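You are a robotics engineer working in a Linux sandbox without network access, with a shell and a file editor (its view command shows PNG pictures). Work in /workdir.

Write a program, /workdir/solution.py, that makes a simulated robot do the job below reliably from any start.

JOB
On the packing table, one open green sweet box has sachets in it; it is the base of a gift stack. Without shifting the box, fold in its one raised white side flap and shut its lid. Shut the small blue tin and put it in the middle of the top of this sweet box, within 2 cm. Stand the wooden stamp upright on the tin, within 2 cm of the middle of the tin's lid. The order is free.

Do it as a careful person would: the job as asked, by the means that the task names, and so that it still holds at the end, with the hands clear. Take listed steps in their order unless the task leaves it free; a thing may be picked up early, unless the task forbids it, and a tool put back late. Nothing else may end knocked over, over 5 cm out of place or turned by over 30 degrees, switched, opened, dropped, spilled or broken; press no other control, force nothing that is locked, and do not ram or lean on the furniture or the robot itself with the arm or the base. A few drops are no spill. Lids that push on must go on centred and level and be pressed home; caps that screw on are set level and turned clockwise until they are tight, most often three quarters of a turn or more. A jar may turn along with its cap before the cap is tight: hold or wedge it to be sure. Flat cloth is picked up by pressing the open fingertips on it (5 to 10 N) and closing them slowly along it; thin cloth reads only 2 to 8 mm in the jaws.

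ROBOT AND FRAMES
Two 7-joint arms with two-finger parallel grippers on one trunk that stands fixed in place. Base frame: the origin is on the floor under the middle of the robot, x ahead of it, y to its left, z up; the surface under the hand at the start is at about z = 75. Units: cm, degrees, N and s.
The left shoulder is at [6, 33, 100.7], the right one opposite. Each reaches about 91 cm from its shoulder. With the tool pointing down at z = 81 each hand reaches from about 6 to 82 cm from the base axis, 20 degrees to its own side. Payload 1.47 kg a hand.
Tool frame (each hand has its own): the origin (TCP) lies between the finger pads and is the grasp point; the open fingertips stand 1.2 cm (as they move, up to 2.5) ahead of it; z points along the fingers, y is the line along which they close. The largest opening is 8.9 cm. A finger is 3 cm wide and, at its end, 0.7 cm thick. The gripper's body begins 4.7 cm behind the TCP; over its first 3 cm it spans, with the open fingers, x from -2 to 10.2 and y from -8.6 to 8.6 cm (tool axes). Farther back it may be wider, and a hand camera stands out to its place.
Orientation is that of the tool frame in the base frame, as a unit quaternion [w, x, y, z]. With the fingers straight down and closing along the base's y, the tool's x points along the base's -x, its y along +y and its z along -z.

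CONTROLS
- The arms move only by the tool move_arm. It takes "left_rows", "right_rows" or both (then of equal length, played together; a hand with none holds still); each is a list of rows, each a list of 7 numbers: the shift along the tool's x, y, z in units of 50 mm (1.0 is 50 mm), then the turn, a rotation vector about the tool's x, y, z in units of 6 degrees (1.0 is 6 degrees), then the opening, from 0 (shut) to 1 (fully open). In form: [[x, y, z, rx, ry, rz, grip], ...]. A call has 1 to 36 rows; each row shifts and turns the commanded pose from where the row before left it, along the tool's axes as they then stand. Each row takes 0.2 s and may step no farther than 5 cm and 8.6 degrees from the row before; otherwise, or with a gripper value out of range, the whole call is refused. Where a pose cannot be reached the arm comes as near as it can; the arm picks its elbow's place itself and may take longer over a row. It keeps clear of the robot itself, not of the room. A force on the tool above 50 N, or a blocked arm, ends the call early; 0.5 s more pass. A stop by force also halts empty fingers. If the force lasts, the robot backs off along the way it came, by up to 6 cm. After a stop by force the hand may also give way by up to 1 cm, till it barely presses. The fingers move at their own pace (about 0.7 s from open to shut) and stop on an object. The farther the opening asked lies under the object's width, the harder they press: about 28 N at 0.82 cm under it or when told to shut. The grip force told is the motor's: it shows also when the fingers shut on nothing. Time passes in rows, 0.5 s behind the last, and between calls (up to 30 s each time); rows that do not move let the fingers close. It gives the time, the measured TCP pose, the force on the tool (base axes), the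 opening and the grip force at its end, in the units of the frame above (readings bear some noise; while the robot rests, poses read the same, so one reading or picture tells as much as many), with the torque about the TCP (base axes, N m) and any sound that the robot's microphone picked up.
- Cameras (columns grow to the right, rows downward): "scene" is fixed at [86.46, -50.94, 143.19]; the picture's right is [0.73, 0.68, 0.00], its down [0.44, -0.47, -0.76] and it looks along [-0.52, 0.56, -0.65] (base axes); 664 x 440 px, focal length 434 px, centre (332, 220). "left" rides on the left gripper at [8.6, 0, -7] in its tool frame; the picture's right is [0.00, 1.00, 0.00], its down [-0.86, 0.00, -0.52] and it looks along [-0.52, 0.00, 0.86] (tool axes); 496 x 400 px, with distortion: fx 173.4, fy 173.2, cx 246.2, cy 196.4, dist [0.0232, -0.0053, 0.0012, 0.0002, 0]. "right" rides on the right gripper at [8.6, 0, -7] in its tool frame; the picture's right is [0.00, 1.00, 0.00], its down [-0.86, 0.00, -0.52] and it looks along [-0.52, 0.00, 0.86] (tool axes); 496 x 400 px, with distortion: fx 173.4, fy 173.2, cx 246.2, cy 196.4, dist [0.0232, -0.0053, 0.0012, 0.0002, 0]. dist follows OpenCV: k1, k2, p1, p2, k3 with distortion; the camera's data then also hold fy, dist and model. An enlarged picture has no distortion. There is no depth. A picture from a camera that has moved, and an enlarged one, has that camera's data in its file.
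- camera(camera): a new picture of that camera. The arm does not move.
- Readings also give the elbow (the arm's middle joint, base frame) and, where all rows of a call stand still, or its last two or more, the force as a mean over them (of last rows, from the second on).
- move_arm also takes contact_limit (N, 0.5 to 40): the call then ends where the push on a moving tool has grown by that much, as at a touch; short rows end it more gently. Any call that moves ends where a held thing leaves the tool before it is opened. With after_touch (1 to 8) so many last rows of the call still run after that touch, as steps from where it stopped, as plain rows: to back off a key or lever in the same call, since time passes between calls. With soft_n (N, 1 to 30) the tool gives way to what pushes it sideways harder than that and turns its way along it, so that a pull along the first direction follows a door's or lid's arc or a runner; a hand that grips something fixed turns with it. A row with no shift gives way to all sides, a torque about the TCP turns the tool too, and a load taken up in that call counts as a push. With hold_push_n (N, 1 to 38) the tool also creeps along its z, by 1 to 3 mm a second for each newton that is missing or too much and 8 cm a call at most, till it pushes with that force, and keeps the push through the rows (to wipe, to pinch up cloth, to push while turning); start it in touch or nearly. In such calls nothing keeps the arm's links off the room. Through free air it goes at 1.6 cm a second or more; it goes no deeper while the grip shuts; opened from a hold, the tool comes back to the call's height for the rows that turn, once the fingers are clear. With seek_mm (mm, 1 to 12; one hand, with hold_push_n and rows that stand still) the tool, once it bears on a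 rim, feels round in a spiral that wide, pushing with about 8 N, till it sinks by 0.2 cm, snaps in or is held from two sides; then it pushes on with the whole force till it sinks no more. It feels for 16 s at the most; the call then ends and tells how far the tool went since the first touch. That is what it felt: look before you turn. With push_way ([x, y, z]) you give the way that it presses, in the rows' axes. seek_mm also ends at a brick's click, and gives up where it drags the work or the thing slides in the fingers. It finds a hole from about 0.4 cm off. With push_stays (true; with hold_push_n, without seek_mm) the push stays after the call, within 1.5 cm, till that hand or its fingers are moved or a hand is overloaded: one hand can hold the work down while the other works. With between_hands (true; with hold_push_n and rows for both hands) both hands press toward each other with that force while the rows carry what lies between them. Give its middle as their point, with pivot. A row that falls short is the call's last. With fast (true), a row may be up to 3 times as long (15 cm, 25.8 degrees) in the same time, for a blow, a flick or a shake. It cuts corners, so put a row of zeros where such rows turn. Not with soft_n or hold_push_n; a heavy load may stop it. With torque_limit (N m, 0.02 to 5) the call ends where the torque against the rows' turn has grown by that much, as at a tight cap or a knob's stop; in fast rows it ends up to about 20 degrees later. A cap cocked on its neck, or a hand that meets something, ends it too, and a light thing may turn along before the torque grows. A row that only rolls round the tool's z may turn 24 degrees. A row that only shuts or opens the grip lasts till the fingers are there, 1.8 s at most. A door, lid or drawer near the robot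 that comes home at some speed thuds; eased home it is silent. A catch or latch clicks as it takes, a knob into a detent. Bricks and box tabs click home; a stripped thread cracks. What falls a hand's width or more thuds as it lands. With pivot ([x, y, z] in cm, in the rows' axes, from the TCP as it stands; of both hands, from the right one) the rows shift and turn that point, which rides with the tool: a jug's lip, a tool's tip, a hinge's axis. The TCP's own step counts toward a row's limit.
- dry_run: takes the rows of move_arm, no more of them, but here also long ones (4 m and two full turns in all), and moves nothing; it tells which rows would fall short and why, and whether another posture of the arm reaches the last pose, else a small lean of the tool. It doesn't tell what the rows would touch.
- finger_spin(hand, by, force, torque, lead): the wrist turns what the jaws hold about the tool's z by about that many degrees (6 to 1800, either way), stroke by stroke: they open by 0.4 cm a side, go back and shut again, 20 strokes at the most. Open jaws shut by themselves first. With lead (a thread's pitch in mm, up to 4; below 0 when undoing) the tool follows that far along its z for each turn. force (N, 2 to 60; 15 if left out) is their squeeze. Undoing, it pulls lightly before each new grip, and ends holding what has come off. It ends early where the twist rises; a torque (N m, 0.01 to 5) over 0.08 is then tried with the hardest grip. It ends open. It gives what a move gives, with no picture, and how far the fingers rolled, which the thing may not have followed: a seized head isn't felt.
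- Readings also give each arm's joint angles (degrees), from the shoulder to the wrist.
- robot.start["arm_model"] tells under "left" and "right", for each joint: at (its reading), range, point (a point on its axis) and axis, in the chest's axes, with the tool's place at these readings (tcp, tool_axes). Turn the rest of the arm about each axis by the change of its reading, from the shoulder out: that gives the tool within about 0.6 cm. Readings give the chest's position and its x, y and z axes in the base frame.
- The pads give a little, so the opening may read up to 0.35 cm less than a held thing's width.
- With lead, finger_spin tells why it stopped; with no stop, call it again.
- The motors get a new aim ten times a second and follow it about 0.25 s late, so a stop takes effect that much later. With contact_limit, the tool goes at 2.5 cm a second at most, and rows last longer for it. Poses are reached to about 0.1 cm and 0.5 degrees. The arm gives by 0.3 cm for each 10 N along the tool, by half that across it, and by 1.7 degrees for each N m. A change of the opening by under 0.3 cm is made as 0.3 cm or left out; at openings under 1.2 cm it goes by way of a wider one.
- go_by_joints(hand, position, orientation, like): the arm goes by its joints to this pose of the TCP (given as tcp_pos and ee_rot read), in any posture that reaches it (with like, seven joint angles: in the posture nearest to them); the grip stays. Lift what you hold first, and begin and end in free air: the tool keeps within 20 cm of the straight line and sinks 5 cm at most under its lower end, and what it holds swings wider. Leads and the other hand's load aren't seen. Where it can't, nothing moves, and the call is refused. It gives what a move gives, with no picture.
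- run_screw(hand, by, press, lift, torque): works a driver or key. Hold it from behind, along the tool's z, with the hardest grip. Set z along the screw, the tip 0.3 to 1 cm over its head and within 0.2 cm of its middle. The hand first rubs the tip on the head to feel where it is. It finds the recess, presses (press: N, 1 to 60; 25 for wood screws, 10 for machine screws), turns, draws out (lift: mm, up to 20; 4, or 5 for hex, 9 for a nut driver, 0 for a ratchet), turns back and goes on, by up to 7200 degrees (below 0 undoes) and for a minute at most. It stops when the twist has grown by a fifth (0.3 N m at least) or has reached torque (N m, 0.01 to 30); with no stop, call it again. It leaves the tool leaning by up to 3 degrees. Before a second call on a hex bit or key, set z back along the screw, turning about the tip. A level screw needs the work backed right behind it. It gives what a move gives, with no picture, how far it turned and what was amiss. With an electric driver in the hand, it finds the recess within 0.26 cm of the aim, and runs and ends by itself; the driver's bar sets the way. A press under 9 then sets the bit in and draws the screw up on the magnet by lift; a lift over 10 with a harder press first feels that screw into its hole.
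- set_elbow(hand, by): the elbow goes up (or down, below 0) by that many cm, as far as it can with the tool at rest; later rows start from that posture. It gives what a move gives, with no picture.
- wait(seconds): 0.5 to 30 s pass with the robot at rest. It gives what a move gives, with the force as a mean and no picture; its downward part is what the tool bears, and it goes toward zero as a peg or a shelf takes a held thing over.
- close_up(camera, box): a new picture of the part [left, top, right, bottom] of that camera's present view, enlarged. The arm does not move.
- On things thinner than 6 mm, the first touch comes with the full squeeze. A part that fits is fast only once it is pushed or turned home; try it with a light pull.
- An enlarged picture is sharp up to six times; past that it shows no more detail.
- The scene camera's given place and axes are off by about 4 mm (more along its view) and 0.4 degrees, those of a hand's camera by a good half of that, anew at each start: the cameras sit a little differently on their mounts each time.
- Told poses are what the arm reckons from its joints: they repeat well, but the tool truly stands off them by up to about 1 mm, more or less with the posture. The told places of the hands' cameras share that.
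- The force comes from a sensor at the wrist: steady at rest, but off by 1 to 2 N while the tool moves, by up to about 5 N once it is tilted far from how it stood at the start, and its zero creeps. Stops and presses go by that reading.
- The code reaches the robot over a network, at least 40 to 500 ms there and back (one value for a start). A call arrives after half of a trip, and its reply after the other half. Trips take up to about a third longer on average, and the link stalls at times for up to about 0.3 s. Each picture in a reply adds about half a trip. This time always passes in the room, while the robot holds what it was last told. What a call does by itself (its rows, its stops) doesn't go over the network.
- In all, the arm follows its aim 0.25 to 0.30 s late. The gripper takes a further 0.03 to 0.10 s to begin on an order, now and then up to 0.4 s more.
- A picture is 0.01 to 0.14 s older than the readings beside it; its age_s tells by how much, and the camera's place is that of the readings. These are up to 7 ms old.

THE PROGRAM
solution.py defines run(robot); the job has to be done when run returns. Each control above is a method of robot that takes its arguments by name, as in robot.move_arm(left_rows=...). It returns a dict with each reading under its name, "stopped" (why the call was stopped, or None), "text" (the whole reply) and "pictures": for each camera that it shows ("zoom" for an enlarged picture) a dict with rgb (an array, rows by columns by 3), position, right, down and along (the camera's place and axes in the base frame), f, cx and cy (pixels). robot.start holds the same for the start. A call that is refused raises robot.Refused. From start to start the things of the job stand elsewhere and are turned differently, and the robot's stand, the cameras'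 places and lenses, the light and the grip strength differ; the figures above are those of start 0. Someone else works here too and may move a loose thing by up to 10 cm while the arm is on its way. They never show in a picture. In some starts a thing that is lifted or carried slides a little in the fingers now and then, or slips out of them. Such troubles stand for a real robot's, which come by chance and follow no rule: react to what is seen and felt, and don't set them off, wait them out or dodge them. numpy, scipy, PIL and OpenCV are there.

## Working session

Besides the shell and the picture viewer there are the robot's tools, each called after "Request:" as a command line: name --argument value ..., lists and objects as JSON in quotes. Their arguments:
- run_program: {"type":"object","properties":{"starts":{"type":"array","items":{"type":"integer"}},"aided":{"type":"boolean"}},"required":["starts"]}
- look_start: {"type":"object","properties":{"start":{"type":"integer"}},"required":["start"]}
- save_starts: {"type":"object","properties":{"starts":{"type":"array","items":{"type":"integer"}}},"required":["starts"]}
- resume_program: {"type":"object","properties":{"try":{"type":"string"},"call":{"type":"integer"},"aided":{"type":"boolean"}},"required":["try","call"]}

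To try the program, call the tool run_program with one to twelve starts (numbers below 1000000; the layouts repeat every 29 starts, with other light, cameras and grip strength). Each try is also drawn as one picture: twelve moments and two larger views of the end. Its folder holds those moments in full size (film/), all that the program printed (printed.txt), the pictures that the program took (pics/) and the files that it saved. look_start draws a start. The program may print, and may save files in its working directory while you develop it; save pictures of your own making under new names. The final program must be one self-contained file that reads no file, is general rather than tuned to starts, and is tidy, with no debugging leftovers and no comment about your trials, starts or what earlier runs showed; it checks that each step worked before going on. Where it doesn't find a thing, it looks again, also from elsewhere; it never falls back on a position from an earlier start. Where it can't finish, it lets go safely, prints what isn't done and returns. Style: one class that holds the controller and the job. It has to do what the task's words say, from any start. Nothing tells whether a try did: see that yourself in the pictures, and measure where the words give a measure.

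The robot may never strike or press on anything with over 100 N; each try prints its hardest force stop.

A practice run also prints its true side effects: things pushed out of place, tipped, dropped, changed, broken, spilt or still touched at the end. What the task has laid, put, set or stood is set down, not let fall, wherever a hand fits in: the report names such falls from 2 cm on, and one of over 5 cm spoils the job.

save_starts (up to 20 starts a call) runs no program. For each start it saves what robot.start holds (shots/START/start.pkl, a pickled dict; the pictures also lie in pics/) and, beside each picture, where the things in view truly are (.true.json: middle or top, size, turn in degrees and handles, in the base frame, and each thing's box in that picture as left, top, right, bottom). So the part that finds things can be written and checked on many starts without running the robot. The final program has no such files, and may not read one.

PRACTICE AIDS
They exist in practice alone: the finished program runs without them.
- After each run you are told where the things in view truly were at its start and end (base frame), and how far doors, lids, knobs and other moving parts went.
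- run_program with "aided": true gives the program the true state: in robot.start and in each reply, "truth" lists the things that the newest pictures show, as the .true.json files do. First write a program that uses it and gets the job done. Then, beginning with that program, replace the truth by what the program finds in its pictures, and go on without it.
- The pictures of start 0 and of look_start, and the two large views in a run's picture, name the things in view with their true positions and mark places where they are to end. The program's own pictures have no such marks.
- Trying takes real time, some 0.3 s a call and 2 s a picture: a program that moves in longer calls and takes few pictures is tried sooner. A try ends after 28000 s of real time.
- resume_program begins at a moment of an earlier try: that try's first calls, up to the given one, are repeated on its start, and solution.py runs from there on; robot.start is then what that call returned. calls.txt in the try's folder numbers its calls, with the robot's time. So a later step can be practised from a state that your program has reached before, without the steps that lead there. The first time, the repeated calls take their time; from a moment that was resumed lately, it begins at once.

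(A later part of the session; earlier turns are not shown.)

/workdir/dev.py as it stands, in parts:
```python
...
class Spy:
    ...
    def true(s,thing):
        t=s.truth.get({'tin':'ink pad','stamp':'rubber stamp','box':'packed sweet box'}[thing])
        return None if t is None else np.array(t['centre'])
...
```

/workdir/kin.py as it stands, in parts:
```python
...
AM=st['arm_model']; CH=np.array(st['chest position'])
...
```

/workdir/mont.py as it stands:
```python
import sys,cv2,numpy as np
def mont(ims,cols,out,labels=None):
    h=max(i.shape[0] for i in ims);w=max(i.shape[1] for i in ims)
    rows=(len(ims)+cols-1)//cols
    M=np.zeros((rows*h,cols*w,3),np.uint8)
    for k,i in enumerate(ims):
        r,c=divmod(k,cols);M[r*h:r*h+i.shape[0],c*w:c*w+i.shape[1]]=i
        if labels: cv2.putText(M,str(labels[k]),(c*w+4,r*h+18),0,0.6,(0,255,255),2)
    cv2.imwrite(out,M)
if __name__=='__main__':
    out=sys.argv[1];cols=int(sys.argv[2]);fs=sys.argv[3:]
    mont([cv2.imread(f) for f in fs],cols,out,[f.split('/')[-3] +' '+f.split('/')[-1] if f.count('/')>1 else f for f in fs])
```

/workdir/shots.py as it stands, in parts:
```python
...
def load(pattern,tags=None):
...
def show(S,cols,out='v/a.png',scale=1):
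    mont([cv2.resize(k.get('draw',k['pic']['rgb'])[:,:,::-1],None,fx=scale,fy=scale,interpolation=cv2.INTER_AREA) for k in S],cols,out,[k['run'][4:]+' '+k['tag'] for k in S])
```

```bash
cd /workdir && sed -n 420,860p main.py
```

```text
            gap = np.maximum(gap, -outside(self.project(view, placed(label, block(-half, half))), pixels))
        return gap

    def fit_thing(self, view, thing, starts, resting=True):
        """Fits the silhouette from each start (pose, lid angle) and gives the best fit.

        A resting thing only slides and spins on its level; any other is free in space.
        """
        middle = placed(starts[0][0], self.MIDDLE[thing])
        scale = view['f'] / norm(middle - view['eye'])
        cell = self.RADIUS[thing] * scale / 30
        pixels = self.project(view, middle) + cell * np.mgrid[-35:36, -35:36].reshape(2, -1).T
        own = self.colour_map(view, thing)
        unhidden = np.clip((view['rgb'].max(2) - 40) / 25, 0, 1)
        if thing == 'tin':
            unhidden *= 1 - self.colour_map(view, 'stamp')
        shown, weight = (map_coordinates(cv2.GaussianBlur(image, (0, 0), cell / 3), pixels.T[::-1], order=1)
                         for image in (own, np.maximum(own, unhidden)))

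        def state(p, pose, lid, free):
            q = np.zeros(7)
            q[free] = p - 1
            centre = placed(pose, self.MIDDLE[thing])
            return shift(*(centre + q[:3])) @ turn(*(12 * q[3:6])) @ shift(*-centre) @ pose, abs(lid + 12 * q[6])

        def misfit(p, *start):
            gap = self.outline_gap(view, thing, *state(p, *start), pixels)
            return np.r_[weight * (0.5 - 0.5 * np.tanh(gap / (0.7 * cell)) - shown), 0.5 * (p - 1)]

        fits = []
        for pose, lid in starts:
            free = ([0, 1, 5] if resting else [0, 1, 2, 3, 4, 5]) + [6] * bool(lid)
            fit = least_squares(misfit, np.ones(len(free)), args=(pose, lid, free), max_nfev=30, xtol=2e-3, ftol=2e-3)
            fits.append((fit.cost, state(fit.x, pose, lid, free)))
        pose, lid = min(fits, key=lambda fit: fit[0])[1]
        gap = self.outline_gap(view, thing, pose, lid, pixels)
        inside, border = gap < 0, (gap >= 0) & (gap < scale)
        total = max(weight[inside].sum() + shown[border].sum(), 0.7 * inside.sum(), 1)
        return {'pose': pose, 'lid': lid if lid > 8 else 0.0, 'quality': (weight * shown)[inside].sum() / total}

    def resting_starts(self, view, thing, pixel):
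        """The ways in which a thing seen at a pixel can rest on the table, the box or the tin."""
        quarters = (0, 90, 180, 270)
        if thing == 'tin':
            rests = [(np.eye(4), 0, (0, 60, 120)), (np.eye(4), 50, quarters)]
        else:
            rests = [(rest, 0, quarters) for rest in (np.eye(4), shift(z=1.46) @ turn(y=90),
                                                      shift(z=1.46) @ turn(y=-90), shift(z=3.35) @ turn(x=108))]
        levels = [self.TABLE]
        for name, top in (('box', self.BOX_TOP), ('tin', self.TIN_TOP)):
            if name != thing and name in self.seen:
                under = self.seen[name]['pose']
                if norm(self.on_level(view, pixel, under[2, 3] + top + 2)[:2] - under[:2, 3]) < 9:
                    levels.append(under[2, 3] + top)
        starts = []
        for level in levels:
            for rest, lid, yaws in rests:
                for yaw in yaws:
                    middle = placed(turn(z=yaw) @ rest, self.MIDDLE[thing])
                    place = self.on_level(view, pixel, level + middle[2]) - middle
                    starts.append((shift(*place) @ turn(z=yaw) @ rest, lid))
        return starts

    def measure(self, camera, thing, place, expected=None):
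        """Measures a thing near a place; gives None if it isn't clearly seen there."""
        view = self.close_view(camera, place, self.RADIUS[thing] + 2)
        if view is None:
            return None
        if expected:
            found = self.fit_thing(view, thing, [(expected['pose'], lid) for lid in {expected['lid'], 0.0}])
            if found['quality'] > 0.8:
                return found
        patches = self.patches(view, thing)[:3]
        if not patches:
            return None
        pixel = min(patches, key=lambda patch: norm(patch - self.project(view, place)))
        starts = self.resting_starts(view, thing, pixel) + ([(expected['pose'], expected['lid'])] if expected else [])
        found = self.fit_thing(view, thing, starts)
        if 0.4 < found['quality'] < 0.7:
            centre = shift(*placed(found['pose'], self.MIDDLE[thing]))
            leans = [(0, 0), (40, 0), (-40, 0), (0, 40), (0, -40)]
            starts = [(centre @ turn(*lean) @ inv(centre) @ found['pose'], 0) for lean in leans]
            found = self.fit_thing(view, thing, starts, resting=False)
            return found if found['quality'] > 0.82 else None
        return found if found['quality'] >= 0.7 else None

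    def locate(self, thing):
        """Finds a thing where it was last seen, or else anywhere on the table, also from elsewhere."""
        last = self.seen.get(thing)
        place = placed(last['pose'], self.MIDDLE[thing]) if last else np.array([60, -15, self.TABLE])
        posts = [None, ('right', 40, 20, 33), ('right', 56, 18, 30), ('left', 48, 12, 30), ('right', 30, 10, 30)]
        for post in posts:
            if post:
                self.make_way_for(post[0])
                self.lookout(*post)
            cameras = sorted(('left', 'right', 'scene'), key=lambda c: norm(self.camera_pose(c)[:3, 3] - place))
            for camera in [post[0], 'scene'] if post else cameras:
                found = last and self.measure(camera, thing, place, last)
                if not found:
                    view = self.wide_view(camera)
                    spots = [self.on_level(view, pixel, self.TABLE + 3) for pixel in self.patches(view, thing)[:5]]
                    found = next(filter(None, (self.measure(camera, thing, spot) for spot in spots)), None)
                if found:
                    return self.remember(thing, found, camera)
        raise RuntimeError(f'the {thing} was not found')

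    def remember(self, thing, found, camera):
        """Keeps a measurement, unless it merely confirms, from afar, one that was made from close by."""
        last = self.seen.get(thing)
        found['close'] = distance(self.camera_pose(camera), found['pose']) < 32
        if not found['close'] and last and last.get('close') and self.agree(last, found, 1.5):
            return last
        self.seen[thing] = found
        return found

    @staticmethod
    def agree(one, other, tolerance):
        return (distance(one['pose'], other['pose']) < tolerance and abs(one['lid'] - other['lid']) < 10
                and norm(swing(one['pose'], other['pose'])) < 12)

    # ------------------------------------------------------------------ shutting the box

    def on_box_lid(self, angle, radius, over=0.0, across=0.0):
        return placed(self.BOX_HINGE @ turn(y=angle), (-radius, across, over))

    def fold_flap(self, box):
        def tip(x, z):
            return self.fingertip(box, (x, -5.6, z), down(0, 30), (1.5, 0))

        self.grip['left'] = 0.0
        self.move('left', tip(-9, 16), tip(-2.5, 8.8))
        self.move('left', tip(-2.5, 6.0), step=0.1, touch=2)
        self.move('left', tip(-2.5, 9), tip(-9, 16))

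    def lower_lid(self, box, angle):
        """Strokes the lid down till it stands ajar, with room for its tongue to swing in."""
        def tip(lid, over):
            return self.fingertip(box, self.on_box_lid(lid, 8.5, over), down(), (1.5, 0))

        self.grip['left'] = 0.0
        self.move('left', shift(z=6) @ tip(angle, 2), tip(angle, 1.5))
        self.move('left', *[tip(lid, 0.05) for lid in np.linspace(angle + 2, 12, 15)], step=0.6)
        self.move('left', tip(12, 3))

    def tuck_lid(self, box, depth, force_shut):
        """Shuts the lid with its tongue inside the front wall.

        The light box would slide away, so the left hand backs it while the right one bends the
        tongue in and then pins the rim. The left hand leans on the lid, the right one draws back,
        and the tongue slips in behind the wall.
        """
        def back(x, y, z):
            return self.fingertip(box, (x, y, z), down(0, -20, 25), (1.5, 0))

        def top(lid, over=0.0):
            return self.fingertip(box, self.on_box_lid(lid, 5.5, over, 3.5), down(0, -20, 25), (-1.5, 0.7))

        def front(x, y, z):
            return self.fingertip(box, (x, y, z), down(0, 14, -20), (-1.5, -0.7))

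        self.grip = {'left': 0.0, 'right': 0.0}
        self.move('left', back(8, 0, 14), back(6.5, 0, 5.7))
        self.move('left', back(5.45, 0, 5.7), step=0.25)
        self.move('right', front(-12, -6, 18), front(-7.8, 0, 7.1))
        self.move('right', front(-depth, 0, 7.1), step=0.2)
        self.move('right', front(-depth, 0, 6.1), step=0.05, touch=3)
        self.move('right', shift(z=-0.15) @ self.aim['right'])
        self.move('left', back(6.3, 0, 5.7), back(6.3, 3, 10.5), top(22, 0.8), step=2)
        self.move('left', top(15), top(10), top(4), step=0.07, touch=3)
        push = [float(v) for v in -self.aim['left'][2, :3]]
        self.play('left', [[0.0] * 7] * 2, hold_push_n=3, push_way=push, push_stays=True)
        self.move('right', front(-depth - 0.05, 0, 6.9), front(-depth - 0.5, 0, 7.0), step=0.06)
        self.move('right', front(-8, 0, 8), front(-12, -6, 18))
        self.aim['left'] = self.pose('left')
        if force_shut or placed(inv(top(0)), self.aim['left'][:3, 3])[2] > -0.5:
            self.move('left', top(0, -0.8), step=0.06, touch=5)
        self.move('left', shift(z=4) @ self.aim['left'])
        self.lookout('right')

    def shut_box(self):
        depths = [4.8, 4.7, 4.6]
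        for _ in range(8):
            box = self.inspect_box()
            if box['lid'] < 3.5:
                self.box_shut, box['lid'] = True, 0.0
                return self.lookout('left')
            if box['lid'] > 40 and box['flap'] > 15:
                self.fold_flap(box['pose'])
            elif box['lid'] > 20:
                self.lower_lid(box['pose'], box['lid'])
            elif depths:
                self.tuck_lid(box['pose'], depths.pop(0), force_shut=not depths)
        raise RuntimeError('the sweet box would not shut')

    # ------------------------------------------------------------------ shutting the tin

    def tin_strokes(self, tin, yaw):
        """Tool poses that stroke the tin's lid down from above, and last the press on its catch."""
        def tip(lid, over):
            point = placed(self.TIN_HINGE @ turn(y=-lid), (6.8, 0, over))
            return self.fingertip(tin['pose'], point, down(yaw), (0, -0.7 * np.sign(yaw)))

        strokes = [shift(z=4) @ tip(tin['lid'], 1.5), tip(tin['lid'], 1.5)]
        return strokes + [tip(lid, 0.4) for lid in np.linspace(tin['lid'] + 5, 6, 11)] + [tip(0, -1.3)]

    def shut_tin(self):
        tin = self.seen['tin']
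        options = sorted((self.strain(hand, self.tin_strokes(tin, yaw)[0]), hand, yaw)
                         for hand in self.SIDE for yaw in (-90, 90))
        for _, hand, yaw in options:
            hover, strokes = tin['pose'] @ shift(z=16) @ down(yaw), self.tin_strokes(tin, yaw)
            if all(self.hand_fits(pose, 0, 'tin') for pose in strokes[:-1]):
                self.make_way_for(hand)
                if self.reaches(hand, self.route(hand, hover) + strokes):
                    break
        else:
            raise RuntimeError('no hand reaches the lid of the tin')
        self.travel(hand, hover)
        if not self.agree(tin, self.locate('tin'), 2):
            return
        strokes, clicks = self.tin_strokes(self.seen['tin'], yaw), self.clicks
        self.grip[hand] = 0.0
        self.move(hand, *strokes[:2], touch=8)
        self.move(hand, *strokes[2:-1], step=0.6, touch=15)
        for force in (10, 18, 28, 40):
            if self.clicks > clicks or not self.move(hand, strokes[-1], step=0.06, touch=force):
                break
        self.move(hand, shift(z=3) @ self.aim[hand])
        self.grip[hand] = 1.0
        self.move(hand, hover)
        self.tin_shut = self.locate('tin')['lid'] == 0 and (self.clicks > clicks or force == 40)

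    # ------------------------------------------------------------------ picking and placing

    def grasps(self, thing):
        """Grasp poses for a thing as it now rests, each with a cost that ranks them."""
        pose = self.seen[thing]['pose']
        if thing == 'tin':
            for yaw in (-90, 90):
                for pitch in range(-45, 46, 15):
                    height = 0.25 + 1.86 * np.cos(np.radians(pitch)) + 1.5 * abs(np.sin(np.radians(pitch)))
                    for off in (0, -2, 2):
                        yield abs(pitch) / 8 + 2 * abs(off), pose @ shift(0, off, height) @ down(yaw, pitch)
            return
        knob = placed(pose, self.STAMP_KNOB)
        if tilt(pose) < 45:
            for yaw in range(0, 360, 15):
                for pitch, cost in ((30, 0), (45, 0.7), (15, 1), (0, 2), (-20, 5), (-40, 5), (-55, 6)):
                    yield cost, shift(*knob) @ down(yaw, pitch) @ shift(z=-0.4)
        else:
            for yaw in heading(pose[:3, 2]) + np.array([0, 180]):
                for pitch, depth in ((0, 1.3), (-20, 1.8), (20, 1.8), (-35, 2.1), (35, 2.1)):
                    yield abs(pitch) / 15, shift(*knob) @ down(yaw, pitch) @ shift(z=-depth)

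    def carry_path(self, thing, start, end, hold):
        """Poses of the thing on its way: just over the table, round or over what stands there."""
        load = np.vstack(self.parts(thing, np.eye(4)) + [placed(hold, np.vstack(self.hand_shape(self.GRASP_WIDTH[thing])))])
        if thing == 'tin':
            load = np.vstack([load, block((-3.6, -5.5, 0), (3.6, 5.5, 0), 2)])
        way = end[:2, 3] - start[:2, 3]
        across = np.array([-way[1], way[0]]) / max(norm(way), 15)
        paths = []
        for bulge in (0, -5, 5, -10, 10):
            path = glide(start, end, 3, 12)
            for pose, t in zip(path, np.linspace(0, 1, len(path))):
                pose[:2, 3] += bulge * np.sin(np.pi * t) * across
            levels = [pose[2, 3] + 1.5 - self.headroom(placed(pose, load), 2, thing, self.TABLE + 1.7) for pose in path]
            for pose, level in zip(path, maximum_filter1d(levels, 3)):
                pose[2, 3] = level
            paths.append((np.mean(levels) + abs(bulge) / 20, path))
        return min(paths, key=lambda path: path[0])[1]

    def plan(self, thing, goal):
        """Chooses a hand, its hold on the thing and the thing's path, such that all can be reached."""
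        start, options = self.seen[thing]['pose'], []
        for cost, grasp in self.grasps(thing):
            hold = inv(start) @ grasp
            for hand in self.SIDE:
                effort = cost + self.strain(hand, grasp)
                for yaw in range(0, 360, 15) if effort < 25 else ():
                    end = goal @ turn(z=yaw)
                    extra = norm(swing(start, end)) / 40 + 3 * (thing == 'tin' and yaw % 180 != 0)
                    options.append((effort + extra + self.strain(hand, end @ hold), hand, hold, end))
        tried = []
        for _, hand, hold, end in sorted(options, key=lambda option: option[0]):
            if any(hand == other and norm(swing(hold, old_hold)) < 12 and norm(swing(end, old_end)) < 35
                   for other, old_hold, old_end in tried):
                continue
            grasp, release = start @ hold, end @ hold
            poses = [pose @ shift(z=-back) for pose in (grasp, release) for back in (0, 4, 8)]
            if not all(self.hand_fits(pose, width, thing) for pose in poses for width in (8.9, self.GRASP_WIDTH[thing])):
                continue
            self.make_way_for(hand)
            path = self.carry_path(thing, start, end, hold)
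            poses = self.route(hand, grasp @ shift(z=-12)) + [grasp] + [pose @ hold for pose in path]
            if self.reaches(hand, poses + [release, release @ shift(z=-12)]):
                return hand, hold, end
            tried.append((hand, hold, end))
            if len(tried) == 25:
                break
        raise RuntimeError(f'no hand can take the {thing} to its place')

    def pick(self, hand, thing, hold):
        """Takes the thing, watching it on the way in. Gives False if it no longer lies as planned."""
        planned = self.seen[thing]
        self.grip[hand] = 1.0
        self.travel(hand, planned['pose'] @ hold @ shift(z=-12))
        if not self.agree(planned, self.locate(thing), 2):
            return False
        planned = self.seen[thing]
        self.move(hand, planned['pose'] @ hold @ shift(z=-5.5), step=2)
        check = self.measure(hand, thing, placed(planned['pose'], self.MIDDLE[thing]), planned)
        if not check or not self.agree(planned, check, 1):
            self.move(hand, planned['pose'] @ hold @ shift(z=-12))
            return False
        if self.move(hand, planned['pose'] @ hold, step=0.5, touch=6):
            raise RuntimeError(f'the fingers met something on their way to the {thing}')
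        if abs(self.fingers(hand, 0.0) - self.GRASP_WIDTH[thing]) > 0.7:
            raise RuntimeError(f'the fingers did not close on the {thing}')
        self.held = hand
        return True

    def check_hold(self, hand, thing, hold):
        """Looks at the thing in the fingers and gives the hold as it now is."""
        if self.state[hand + '_gripper_width'] < 0.8:
            raise RuntimeError(f'the {thing} slipped out of the fingers')
        tool = self.pose(hand)
        expected = tool @ inv(hold)
        view = self.close_view(hand, placed(expected, self.MIDDLE[thing]), self.RADIUS[thing])
        slides = [shift(), shift(z=1.2), turn(y=20), turn(y=-20)]
        found = self.fit_thing(view, thing, [(tool @ slide @ inv(hold), 0) for slide in slides], resting=False)
        slid = distance(expected, found['pose']) > 0.7 or tilt(inv(expected) @ found['pose']) > 4
        return inv(found['pose']) @ tool if slid and found['quality'] > 0.75 else hold

    def transfer(self, thing, goal):
        """Sets a thing down at a goal, upright, and looks at how it stands."""
        hand, hold, end = self.plan(thing, goal)
        if not self.pick(hand, thing, hold):
            return
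        path = self.carry_path(thing, self.seen[thing]['pose'], end, hold)
        climb = max(1, next(i for i, pose in enumerate(path) if pose[2, 3] > end[2, 3]))
        for leg in filter(None, (path[:climb], path[climb:])):
            for pose in leg:
                self.seen[thing] = {'pose': pose, 'lid': 0.0}
            self.move(hand, *[pose @ hold for pose in leg], step=1.6)
            hold = self.check_hold(hand, thing, hold)
        self.move(hand, shift(z=1.2) @ end @ hold, step=0.5, touch=4)
        for _ in range(3):
            self.move(hand, shift(z=-1.5) @ end @ hold, step=0.1, touch=2.5)
            if (self.aim[hand] @ inv(hold))[2, 3] < end[2, 3] + 0.7:
                break
        self.seen[thing] = {'pose': end, 'lid': 0.0}
        self.held = None
        self.fingers(hand, 1.0)
        self.move(hand, self.aim[hand] @ shift(z=-12), step=1.5)
        self.locate(thing)

    def let_go(self):
        """Sets down what a hand still holds, and lifts the hands clear."""
        for hand in self.SIDE:
            self.aim[hand] = self.pose(hand)
            if self.held == hand and self.state[hand + '_gripper_width'] > 0.8:
                self.move(hand, shift(z=self.TABLE - self.aim[hand][2, 3]) @ self.aim[hand], step=0.2, touch=3)
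            if self.state[hand + '_gripper_width'] > 0.8:
                self.fingers(hand, 1.0)
            if self.held == hand:
                self.held = None
            if self.aim[hand][2, 3] < self.TABLE + 20:
                self.move(hand, shift(z=2) @ self.aim[hand] @ shift(z=-10), step=2)
                self.fingers(hand, 1.0)

    # ------------------------------------------------------------------ the job

    def top_of(self, thing):
        return self.seen[thing]['pose'] @ shift(z=self.BOX_TOP if thing == 'box' else self.TIN_TOP)

    def stands_on(self, thing, support, tolerance=1.3):
        if thing not in self.seen or support not in self.seen:
            return False
        offset = inv(self.top_of(support)) @ self.seen[thing]['pose']
        return norm(offset[:2, 3]) < tolerance and abs(offset[2, 3]) < 1 and tilt(offset) < 10

    def missing(self):
        """The parts of the job that are not done."""
        parts = {'folding in the flap and shutting the box': self.box_shut,
                 'shutting the tin': self.tin_shut,
                 'putting the tin in the middle of the box': self.stands_on('tin', 'box'),
                 'standing the stamp in the middle of the tin': self.stands_on('stamp', 'tin')}
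        return [part for part, done in parts.items() if not done]

    def take_stock(self):
        """Looks at all three things again."""
        if 'box' in self.seen and self.box_shut:
            last = self.seen['box']
            camera = min(self.SIDE, key=lambda hand: distance(self.pose(hand), last['pose']))
            found = self.measure_box(camera, last['pose'])
            if not found or not self.agree(last, found, 1.2):
                self.make_way_for('left')
                self.inspect_box()['lid'] = 0.0
        if self.locate('tin')['lid']:
            self.tin_shut = False
        self.locate('stamp')

    def next_step(self):
        if not self.box_shut:
            self.shut_box()
        elif not self.tin_shut:
            self.shut_tin()
        elif not self.stands_on('tin', 'box'):
            self.transfer('tin', self.top_of('box'))
        else:
            self.transfer('stamp', self.top_of('tin'))

    def run(self):
        for hand in self.SIDE:
            self.lookout(hand)
        trouble = None
        for _ in range(16):
            try:
                if trouble:
                    self.let_go()
                    trouble = None
                self.take_stock()
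                if not self.missing():
                    break
                self.next_step()
            except (RuntimeError, self.robot.Refused) as error:
                trouble = error
                print('Trouble:', error)
        try:
            self.let_go() if trouble else None
            for hand in self.SIDE:
                if self.aim[hand][2, 3] < self.TABLE + 32:
                    self.lookout(hand)
        except (RuntimeError, self.robot.Refused) as error:
            print('Trouble:', error)
        print('Not done: ' + '; '.join(self.missing()) if self.missing() else 'The gift stack is built.')


def run(robot):
    GiftStack(robot).run()
```

```bash
cd /workdir && cat shots.py && sed -n 100,175p runs/013_start27/log.txt | cut -c1-220
```

```text
import pickle,cv2,glob,numpy as np
from mont import mont
def load(pattern,tags=None):
    out=[]
    for d in sorted(glob.glob(pattern)):
        try: S=pickle.load(open(d+'/shots.pkl','rb'))
        except FileNotFoundError: continue
        for k in S:
            if tags and k['tag'] not in tags: continue
            k['pic']['rgb']=cv2.imdecode(k['pic']['rgb'],1); k['run']=d.split('/')[-1]; out.append(k)
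    return out
def show(S,cols,out='v/a.png',scale=1):
    mont([cv2.resize(k.get('draw',k['pic']['rgb'])[:,:,::-1],None,fx=scale,fy=scale,interpolation=cv2.INTER_AREA) for k in S],cols,out,[k['run'][4:]+' '+k['tag'] for k in S])
90     left tin [48.9 26.6 82.4] yaw 27 tilt 0 lid 0.0 q 0.89  err 0.10
90     left stamp None
92     weak16 stamp [66.6 41.9 76.5] yaw -81 tilt 90 lid 0.0 q 0.56  err 37.29
92     weak5 stamp [66.6 41.9 76.6] yaw 22 tilt 93 lid 0.0 q 0.58  err 37.25
92     left stamp None
93     weak48 stamp [49.4 21.2 76.5] yaw -177 tilt 90 lid 0.0 q 0.22  err 36.25
93     left stamp None
93     left stamp None
94     weak16 stamp [66.7 41.1 76.5] yaw 90 tilt 90 lid 0.0 q 0.48  err 36.48
94     weak5 stamp [69.3 45.6 71.3] yaw -27 tilt 110 lid 0.0 q 0.66  err 40.20
94     left stamp None
95     weak16 stamp [66.6 41.1 76.5] yaw 89 tilt 90 lid 0.0 q 0.49  err 36.48
95     weak5 stamp [69.1 45.3 71.6] yaw -26 tilt 110 lid 0.0 q 0.67  err 39.97
95     left stamp None
95     right stamp None
97     scene stamp [82.9 10.  78.9] yaw 6 tilt 0 lid 0.0 q 0.94  err 1.35
== transfer stamp
98 dry l every row is in reach
    plan left grasp yaw 0 tilt 45 release yaw 51 tilt 45 cpu 0.3
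99 l 210.8 [74.18, 10.09, 90.05] F [-1.0, -0.4, 0.1] w 8.89   
100     left stamp [83.2  8.6 78.9] yaw 5 tilt 0 lid 0.0 q 0.88  err 0.19
101 l 212.7 [79.04, 8.76, 85.6] F [-1.3, 0.0, 0.0] w 8.89   
102     left stamp [83.1  8.5 78.9] yaw 6 tilt 0 lid 0.0 q 0.86  err 0.22
103 l 215.9 [82.85, 8.68, 81.63] F [-1.1, 0.0, -0.3] w 8.89   
104 l 217.4 [82.83, 8.66, 81.61] F [-1.2, -0.5, 0.0] w 2.91   stamp=(83.3,8.7,78.9,-84.0,1)
105 l 222.8 [56.61, 12.05, 84.55] F [-0.7, 0.5, -0.2] w 2.91   stamp=(57.0,12.4,81.9,-51.0,1)
106     inhand stamp [56.9 12.4 81.8] yaw 38 tilt 1 lid 0.0 q 0.83  err 0.10
107 l 227.5 [48.64, 26.35, 91.27] F [-0.9, 0.7, 0.0] w 2.91   stamp=(48.9,26.7,88.5,-32.0,1)
108   pic stamp=(48.9,26.8,88.5,-32.0,1)
108     inhand stamp [49.  26.8 88.5] yaw 57 tilt 2 lid 0.0 q 0.79  err 0.08
109 l 229.1 [48.67, 26.41, 91.26] F [-0.9, 1.1, -0.3] w 2.91   
110 l 232.6 [48.68, 26.4, 90.06] F [-0.7, 1.0, 0.4] w 2.91 TOUCH  stamp=(49.0,26.8,87.3,-32.0,1)
111 l 233.9 [48.67, 26.41, 90.05] F [-1.0, 0.8, 0.1] w 8.89   stamp=(49.0,26.8,87.3,-32.0,0)
112 l 236.2 [43.37, 19.77, 98.56] F [-1.0, 1.1, 0.3] w 8.89   
113     left stamp [49.  26.7 87.3] yaw 59 tilt 0 lid 0.0 q 0.82  err 0.13
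== take_stock
114     left box None
115 l 239.6 [44.56, 24.42, 101.98] F [-0.6, 0.3, 0.1] w 8.89   
116     left box None
== search_box
117 l 242.3 [39.92, 19.92, 107.93] F [-0.7, 0.0, 0.0] w 8.89   
119     left box None
120 l 247.9 [48.0, 11.95, 104.97] F [-0.7, 0.2, 0.1] w 8.89   
122     left box None
123 l 253.6 [33.88, 27.93, 104.93] F [-0.7, 0.3, 0.2] w 8.89   
125     left box None
126 l 259.9 [33.87, 47.96, 107.95] F [-0.2, 0.2, 0.0] w 8.89   
127 r 263.8 [39.76, 0.09, 104.74] F [-0.2, 0.0, -0.3] w 8.89   
129     right box None
!!  the sweet box was not found
!!  the sweet box was not found
== let_go
130 l 268.1 [33.87, 47.95, 107.93] F [-0.2, 0.3, 0.2] w 8.89   
131 r 269.0 [39.79, 0.03, 104.73] F [-0.5, -0.2, -0.2] w 8.89   
== take_stock
132     right box None
133 r 273.5 [34.16, -48.12, 108.07] F [0.0, -0.6, -0.2] w 8.89   
134 l 276.2 [44.53, 24.33, 102.09] F [-0.7, 0.5, -0.2] w 8.89   
135     left box [49.1 26.7 78.3] yaw 27 tilt 0 lid -1.3 q 0.45 flap 0 err 0.08
136     left tin [49.  26.6 82.4] yaw 27 tilt 0 lid 0.0 q 0.88  err 0.09
137     left stamp [49.1 26.7 87.3] yaw 58 tilt 0 lid 0.0 q 0.92  err 0.12
138 l 279.6 [39.99, 20.01, 108.17] F [-0.7, 0.2, -0.1] w 8.89   
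```

View /workdir/start0/pics/000_scene.png

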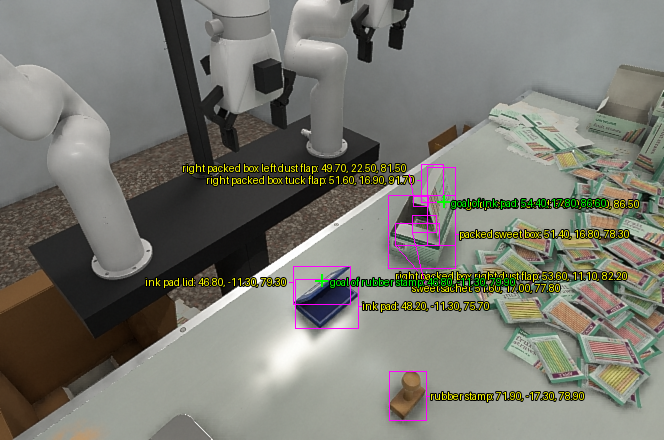

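```bash
cd /workdir && python3 -c "
from shots import *
S=load('runs/013_start27')
S=[k for k in S if k['n'] in (114,116,119,122,129,135)]
show(S,3)
"
```

```text
(no output)
```

View /workdir/v/a.png

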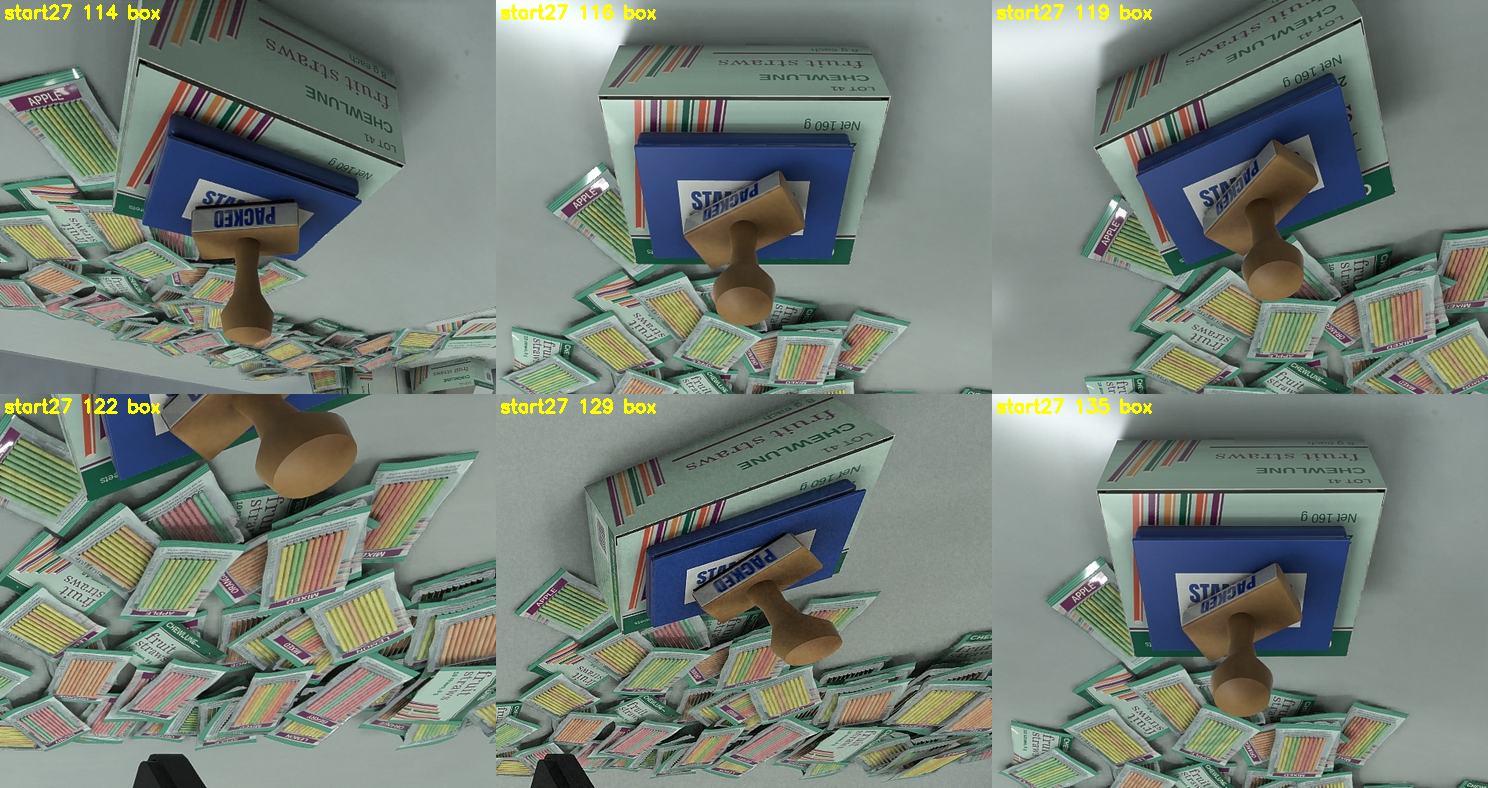

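```bash
cd /workdir && grep -n -B6 -A8 "left the tool" runs/012_start2/*.txt | cut -c1-260 | head -50; echo ------; grep -n -B14 -A22 "joint 1" runs/013_start1/log.txt | cut -c1-260
```

```text
runs/012_start2/log.txt-33-== tin
runs/012_start2/log.txt-34-r 85.7 [52.96 -2.68 89.98] e 0.07 F [0.4, 0.1, 0.1] w 8.88   
runs/012_start2/log.txt-35-r 87.2 [52.94 -2.66 79.61] e 0.06 F [0.6, 0.3, 0.1] w 8.88   
runs/012_start2/log.txt-36-r 88.8 [52.9  -2.72 77.09] e 0.02 F [0.3, 0.6, 0.2] w 8.88   
runs/012_start2/log.txt-37-r 90.5 [52.89 -2.73 77.11] e 0.03 F [0.3, 0.3, 0.3] w 7.2   {'ink pad': ([52.9, -2.8, 75.7], 95.0, 0)}
runs/012_start2/log.txt-38-r 91.7 [52.93 -2.69 79.11] e 0.03 F [0.2, 0.2, -0.6] w 7.2   {'ink pad': ([52.9, -2.7, 77.7], 95.0, 0)}
runs/012_start2/log.txt:39:r 93.9 [57.51  4.81 79.17] e 3.18 F [0.6, -0.2, 1.2] w 0.0 stopped in row 5 (right hand): the held thing left the tool; the commanded pose is now the  {'ink pad': ([55.2, -0.1, 75.7], 103.0, 0)}
runs/012_start2/log.txt:40:r 94.7 [58.3   6.   81.94] e 3.79 F [0.7, -0.1, 0.7] w 0.0 stopped in row 2 (right hand): the held thing left the tool; the commanded pose is now the  
runs/012_start2/log.txt-41-r 97.4 [52.46 21.97 85.46] e 0.22 F [0.7, 0.3, 0.5] w 0.0   {'packed sweet box': ([51.7, 24.7, 78.3], -67.0, 0)}
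runs/012_start2/log.txt-42-r 98.9 [52.43 21.92 85.32] e 8.03 F [0.6, 0.1, 0.0] w 8.88  right hand out of reach, approached as far as the arm can: row 1 (row 1: the arm is stretched; short by 4.0 cm and 0.0 degrees) 
runs/012_start2/log.txt-43-r 101.1 [55.23 -0.   89.95] e 0.12 F [-0.3, 0.6, 0.5] w 8.88   
runs/012_start2/log.txt-44-r 102.5 [55.33 -0.09 79.69] e 0.16 F [0.3, -0.5, 0.4] w 8.88   
runs/012_start2/log.txt-45-r 104.1 [ 5.532e+01 -6.000e-02  7.709e+01] e 0.13 F [0.2, 0.4, 0.1] w 8.88   
runs/012_start2/log.txt-46-r 105.6 [ 5.532e+01 -6.000e-02  7.710e+01] e 0.13 F [-0.1, 0.2, 0.3] w 7.2   {'ink pad': ([55.3, -0.1, 75.7], 103.0, 0)}
runs/012_start2/log.txt-47-r 106.8 [55.25 -0.12 79.08] e 0.06 F [0.4, 0.3, -0.5] w 7.2   {'ink pad': ([55.2, -0.1, 77.6], 103.0, 0)}
runs/012_start2/log.txt-48-r 108.7 [58.01 10.01 78.99] e 0.08 F [0.2, 0.3, -0.4] w 7.2   {'ink pad': ([58.0, 10.0, 77.5], 113.0, 0)}
------
136-110     left stamp None
137-111     right stamp [ 68.9 -33.1  78.9] yaw -3 tilt 0 lid 0.0 q 0.90  err 0.14
138-== transfer stamp
139-112 l 250.9 [34.03, 48.03, 107.94] F [-0.4, -0.5, -0.8] w 8.88   
140-113 dry r every row is in reach
141-    plan right grasp yaw -15 tilt 30 release yaw 18 tilt 30 cpu 0.6
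142-114 r 254.8 [62.83, -31.52, 92.17] F [0.5, -0.5, -0.5] w 8.88   
143-115     right stamp [ 68.9 -33.2  78.9] yaw -4 tilt 0 lid 0.0 q 0.91  err 0.04
144-116 r 257.1 [66.04, -32.47, 86.6] F [0.3, 0.1, -0.2] w 8.88   
145-117     right stamp [ 68.9 -33.2  78.9] yaw -4 tilt 0 lid 0.0 q 0.90  err 0.03
146-118 r 260.7 [68.7, -33.18, 81.86] F [0.4, -0.1, 0.1] w 8.88   
147-119 r 262.4 [68.7, -33.23, 81.87] F [0.6, -0.8, 0.1] w 2.92   stamp=(68.9,-33.3,78.9,-94.0,1)
148-120 r 269.8 [59.38, 5.11, 89.76] F [0.7, -0.4, -1.0] w 2.92   stamp=(59.6,5.1,86.8,-69.0,1)
149-121     inhand stamp [59.9  5.2 86.5] yaw 22 tilt 2 lid 0.0 q 0.81  err 0.50
150:122 r 273.4 [57.15, 14.05, 91.44] F [0.6, -0.3, -1.1] w 2.92  right hand out of reach, approached as far as the arm can: row 8 (row 8: joint 1 at its end (1 is at the shoulder); short by 0.7 cm and 0.0 degrees) stamp=(57.4,14.1,88.5,-63.0,1)
151-!!  the right hand did not arrive (out of reach)
152-== let_go
153-123 l 274.5 [34.03, 48.02, 107.94] F [-0.6, -0.1, -0.4] w 8.88   stamp=(57.4,14.1,88.6,-63.0,1)
154-124 r 277.1 [57.2, 14.04, 90.25] F [0.6, -0.5, 0.5] w 2.92 TOUCH  lid=0.4 tin=(56.2,18.9,82.4,121.0,0) stamp=(57.5,14.1,87.4,-63.0,1) tuck=75.5
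155-125 r 278.6 [57.2, 14.03, 90.24] F [0.8, -0.4, -0.6] w 8.88   lid=0.6 tin=(56.2,18.9,82.4,121.0,1) tuck=71.7
156-126 r 280.7 [52.41, 12.66, 100.84] F [0.4, -0.6, -0.5] w 8.88   
157-127 r 281.8 [52.38, 12.7, 100.85] F [0.3, -0.3, -0.6] w 8.88   
158-== take_stock
159-128     right box [56.4 18.8 78.3] yaw 31 tilt 0 lid 0.1 q 0.56 flap 0 err 0.06
160-129     right tin [56.3 18.8 82.4] yaw 30 tilt 0 lid 0.0 q 0.84  err 0.12
161-130     weak1 stamp [56.3 18.9 88.5] yaw 29 tilt 0 lid 0.0 q 0.08  err 5.06
162-130     weak33 stamp [74.9 28.7 76.5] yaw -93 tilt 90 lid 0.0 q 0.42  err 25.20
163-130     weak5 stamp [80.4 31.1 72.1] yaw 166 tilt 104 lid 0.0 q 0.57  err 32.39
164-130     right stamp None
165-132     right stamp [57.4 14.1 87.3] yaw 28 tilt 0 lid 0.0 q 0.92  err 0.14
166-== transfer stamp
167-133 r 301.5 [34.14, -48.11, 108.05] F [0.3, -0.2, -0.6] w 8.88   
168-134 dry l every row is in reach
169-    plan left grasp yaw 0 tilt 30 release yaw 3 tilt 30 cpu 1.2
170-135 l 305.5 [51.18, 14.01, 100.54] F [-0.5, -0.2, 0.2] w 8.88   
171-136     left stamp [57.4 14.2 87.3] yaw 27 tilt 0 lid 0.0 q 0.87  err 0.15
172-137 l 307.8 [54.49, 14.12, 94.92] F [-0.5, 0.4, 0.3] w 8.88   
```

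```bash
cd /workdir && cat kin.py; cat > lay.py <<'E'
import json,glob,numpy as np
for s in range(29):
    T={}
    for f in glob.glob(f'shots/{s}/pics/*.true.json'):
        d=json.load(open(f))
        for t in (d if isinstance(d,list) else d.get('things',d)): T[t['name']]=t
    b,t,st=T['packed sweet box'],T['ink pad'],T['rubber stamp']
    print(s,b['centre'][:2],b['yaw'],t['centre'][:2],t['yaw'],st['centre'][:2],st['yaw'],'d tin-box %.0f st-box %.0f st-tin %.0f'%tuple(np.hypot(*(np.subtract(u['centre'],v['centre'])[:2])) for u,v in((t,b),(st,b),(st,t))))
E
python3 lay.py
```

```text
import pickle,numpy as np
from scipy.spatial.transform import Rotation as Rot
from scipy.optimize import least_squares
from base import tool
st=pickle.load(open('shots/0/start.pkl','rb'))
AM=st['arm_model']; CH=np.array(st['chest position'])
def fk(h,q,pts=False):
    m=AM[h]; R=np.eye(3); t=np.zeros(3); P=[]
    for a,p,q0,qi in zip(m['axis'],m['point'],m['at'],q):
        a=np.array(a);a/=np.linalg.norm(a);p=np.array(p)
        P.append(R@p+t+CH)
        Ri=Rot.from_rotvec(a*np.radians(qi-q0)).as_matrix()
        t=t+R@(p-Ri@p); R=R@Ri
    out=R@np.array(m['tcp'])+t+CH, R@np.array(m['tool_axes']).T
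    return (*out,P) if pts else out
def ik(h,p,R,q0=None):
    m=AM[h]; q0=np.array(m['at'] if q0 is None else q0,float); lo,hi=np.array(m['range']).T
    def f(q):
        a,b=fk(h,q); return np.r_[a-p,np.degrees(Rot.from_matrix(R.T@b).as_rotvec())*0.3,(q-q0)*0.002]
    r=least_squares(f,np.clip(q0,lo+1,hi-1),bounds=(lo,hi),max_nfev=60)
    return r.x,np.linalg.norm(r.fun[:6])
if __name__=='__main__':
    for xy in [(71.9,-17.3),(79.8,-25),(83.3,8.7),(87.6,-6),(88.1,-9),(91.8,-24.4),(86.4,-8.7),(94,-24)]:
        for h in ('right','left'):
            sh=np.array([6,-33 if h=='right' else 33]); d=np.array(xy)-sh; yaw=np.degrees(np.arctan2(d[1],d[0]))
            o=[]
            for pitch in range(0,81,10):
                R=tool(yaw,pitch); q,e=ik(h,np.array([*xy,81.5])-1.2*R[:,2],R); o.append(f'{pitch}:{e:.1f}/{q[3]:.0f}')
            print(xy,h,round(np.linalg.norm(d),1),round(yaw),' '.join(o))
0 [51.4, 16.8] -71.0 [48.2, -11.3] 89.0 [71.9, -17.3] -91.0 d tin-box 28 st-box 40 st-tin 24
1 [53.8, 16.3] -75.0 [48.9, -11.9] 86.0 [68.9, -33.2] -94.0 d tin-box 29 st-box 52 st-tin 29
2 [52.5, 22.0] -66.0 [52.8, -2.8] 95.0 [69.6, -27.0] -85.0 d tin-box 25 st-box 52 st-tin 29
3 [56.1, 17.4] -71.0 [53.0, -7.0] 89.0 [77.9, -17.2] -91.0 d tin-box 25 st-box 41 st-tin 27
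4 [55.3, 13.9] -75.0 [51.3, -11.0] 85.0 [79.8, -25.0] -95.0 d tin-box 25 st-box 46 st-tin 32
5 [50.7, 17.3] -68.0 [49.0, -9.3] 92.0 [71.7, -33.8] -88.0 d tin-box 27 st-box 55 st-tin 33
6 [54.9, 10.6] -73.0 [50.7, -15.8] 87.0 [68.1, -23.8] -93.0 d tin-box 27 st-box 37 st-tin 19Traceback (most recent call last):
  File "/workdir/lay.py", line 7, in <module>
    b,t,st=T['packed sweet box'],T['ink pad'],T['rubber stamp']
           ~^^^^^^^^^^^^^^^^^^^^
KeyError: 'packed sweet box'
```

```bash
cd /workdir && sed -i "s/    b,t,st=T\['packed sweet box'\],T\['ink pad'\],T\['rubber stamp'\]/    N=dict(centre=[np.nan]*3,yaw=np.nan); b,t,st=(T.get(k,N) for k in ('packed sweet box','ink pad','rubber stamp'))/" lay.py && python3 lay.py; python3 -c "
from kin import *
for h in AM:
    print(h)
    for k in ('at','range','axis','point'): print(' ',k,AM[h][k])
"; sed -n 1,40p runs/013_start1/calls.txt | cut -c1-200 | head -8
```

```text
0 [51.4, 16.8] -71.0 [48.2, -11.3] 89.0 [71.9, -17.3] -91.0 d tin-box 28 st-box 40 st-tin 24
1 [53.8, 16.3] -75.0 [48.9, -11.9] 86.0 [68.9, -33.2] -94.0 d tin-box 29 st-box 52 st-tin 29
2 [52.5, 22.0] -66.0 [52.8, -2.8] 95.0 [69.6, -27.0] -85.0 d tin-box 25 st-box 52 st-tin 29
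3 [56.1, 17.4] -71.0 [53.0, -7.0] 89.0 [77.9, -17.2] -91.0 d tin-box 25 st-box 41 st-tin 27
4 [55.3, 13.9] -75.0 [51.3, -11.0] 85.0 [79.8, -25.0] -95.0 d tin-box 25 st-box 46 st-tin 32
5 [50.7, 17.3] -68.0 [49.0, -9.3] 92.0 [71.7, -33.8] -88.0 d tin-box 27 st-box 55 st-tin 33
6 [54.9, 10.6] -73.0 [50.7, -15.8] 87.0 [68.1, -23.8] -93.0 d tin-box 27 st-box 37 st-tin 19
7 [nan, nan] nan [54.3, -11.9] 88.0 [72.3, -26.0] -92.0 d tin-box nan st-box nan st-tin 23
8 [57.4, 17.9] -69.0 [55.2, -10.6] 91.0 [91.8, -24.4] -89.0 d tin-box 29 st-box 55 st-tin 39
9 [50.4, 19.0] -68.0 [49.1, -10.2] 92.0 [87.6, -6.0] -88.0 d tin-box 29 st-box 45 st-tin 39
10 [49.1, 17.3] -69.0 [46.9, -7.9] 92.0 [79.5, -19.5] -88.0 d tin-box 25 st-box 48 st-tin 35
11 [57.0, 16.6] -73.0 [53.3, -7.7] 88.0 [73.6, -17.2] -92.0 d tin-box 25 st-box 38 st-tin 22
12 [51.0, 13.0] -73.0 [47.3, -11.6] 88.0 [59.9, -2.3] -92.0 d tin-box 25 st-box 18 st-tin 16
13 [58.8, 13.8] -76.0 [52.4, -11.7] 84.0 [66.2, -13.3] -96.0 d tin-box 26 st-box 28 st-tin 14
14 [49.2, 18.8] -68.0 [47.7, -5.6] 93.0 [73.3, 0.6] -87.0 d tin-box 24 st-box 30 st-tin 26
15 [53.2, 15.7] -66.0 [51.8, -9.4] 94.0 [82.5, -7.4] -86.0 d tin-box 25 st-box 37 st-tin 31
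16 [43.0, 14.5] -72.0 [39.5, -14.3] 89.0 [72.7, -7.0] -91.0 d tin-box 29 st-box 37 st-tin 34
17 [52.9, 17.7] -66.0 [52.2, -10.6] 94.0 [88.1, -9.0] -86.0 d tin-box 28 st-box 44 st-tin 36
18 [47.0, 18.5] -72.0 [43.9, -9.5] 89.0 [74.4, -17.0] -91.0 d tin-box 28 st-box 45 st-tin 31
19 [48.1, 22.6] -68.0 [46.4, -2.7] 93.0 [59.5, -19.0] -87.0 d tin-box 25 st-box 43 st-tin 21
20 [54.8, 20.9] -71.0 [52.6, -7.0] 89.0 [59.5, -14.3] -91.0 d tin-box 28 st-box 36 st-tin 10
21 [51.9, 18.6] -73.0 [48.6, -6.0] 87.0 [78.6, -25.5] -93.0 d tin-box 25 st-box 52 st-tin 36
22 [56.9, 13.0] -70.0 [55.0, -15.2] 91.0 [81.9, -29.5] -89.0 d tin-box 28 st-box 49 st-tin 30
23 [42.0, 10.4] -64.0 [41.8, -14.8] 97.0 [85.7, -12.5] -83.0 d tin-box 25 st-box 49 st-tin 44
24 [51.8, 15.2] -75.0 [46.9, -10.2] 85.0 [86.4, -8.7] -95.0 d tin-box 26 st-box 42 st-tin 40
25 [58.0, 14.9] -70.0 [55.3, -13.0] 90.0 [82.0, -5.5] -90.0 d tin-box 28 st-box 31 st-tin 28
26 [49.1, 16.9] -71.0 [46.0, -12.0] 90.0 [54.2, -0.7] -90.0 d tin-box 29 st-box 18 st-tin 14
27 [47.8, 26.1] -65.0 [46.9, 0.9] 96.0 [83.3, 8.7] -84.0 d tin-box 25 st-box 40 st-tin 37
28 [49.4, 22.8] -65.0 [48.9, -1.4] 95.0 [56.7, -22.4] -85.0 d tin-box 24 st-box 46 st-tin 22
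left
  at [68.71, -35.22, -27.16, 115.14, -15.39, 96.73, -135.79]
  range [[-175.0, 175.0], [-116.0, 118.0], [-175.0, 175.0], [-3.0, 181.0], [-175.0, 175.0], [-95.0, 178.0], [-175.0, 175.0]]
  axis [[0.0, 0.0, -1.0], [0.9318, 0.3631, 0.0], [0.2094, -0.5374, -0.8169], [0.6937, 0.6705, -0.2633], [-0.7129, 0.6914, -0.1175], [0.6962, 0.7179, 0.0004], [-0.0005, -0.0001, 1.0]]
  point [[6.0, 33.0, 0.0], [6.0, 33.0, 0.0], [-0.14, 48.75, 23.94], [3.48, 46.06, 26.63], [28.7, 24.47, 38.08], [28.7, 24.47, 38.08], [34.16, 19.18, 28.38]]
right
  at [61.2, -26.14, -22.68, 117.56, -9.8, 86.84, -138.84]
  range [[-175.0, 175.0], [-116.0, 118.0], [-175.0, 175.0], [-3.0, 181.0], [-175.0, 175.0], [-95.0, 178.0], [-175.0, 175.0]]
  axis [[0.0, 0.0, 1.0], [-0.8763, 0.4817, 0.0], [-0.2122, -0.3861, 0.8977], [-0.6419, 0.7477, 0.1698], [0.7514, 0.6575, -0.0551], [-0.6585, 0.7525, -0.0001], [0.0001, -0.0001, -1.0]]
  point [[6.0, -33.0, 0.0], [6.0, -33.0, 0.0], [-0.22, -44.31, 26.3], [3.65, -41.48, 28.44], [30.57, -19.67, 34.18], [30.57, -19.67, 34.18], [36.29, -14.67, 24.48]]
1 1.8 s move_arm
2 3.6 s move_arm
3 4.0 s camera
4 4.5 s close_up
5 5.5 s camera
6 6.1 s close_up
7 8.2 s camera
8 11.7 s close_up
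```

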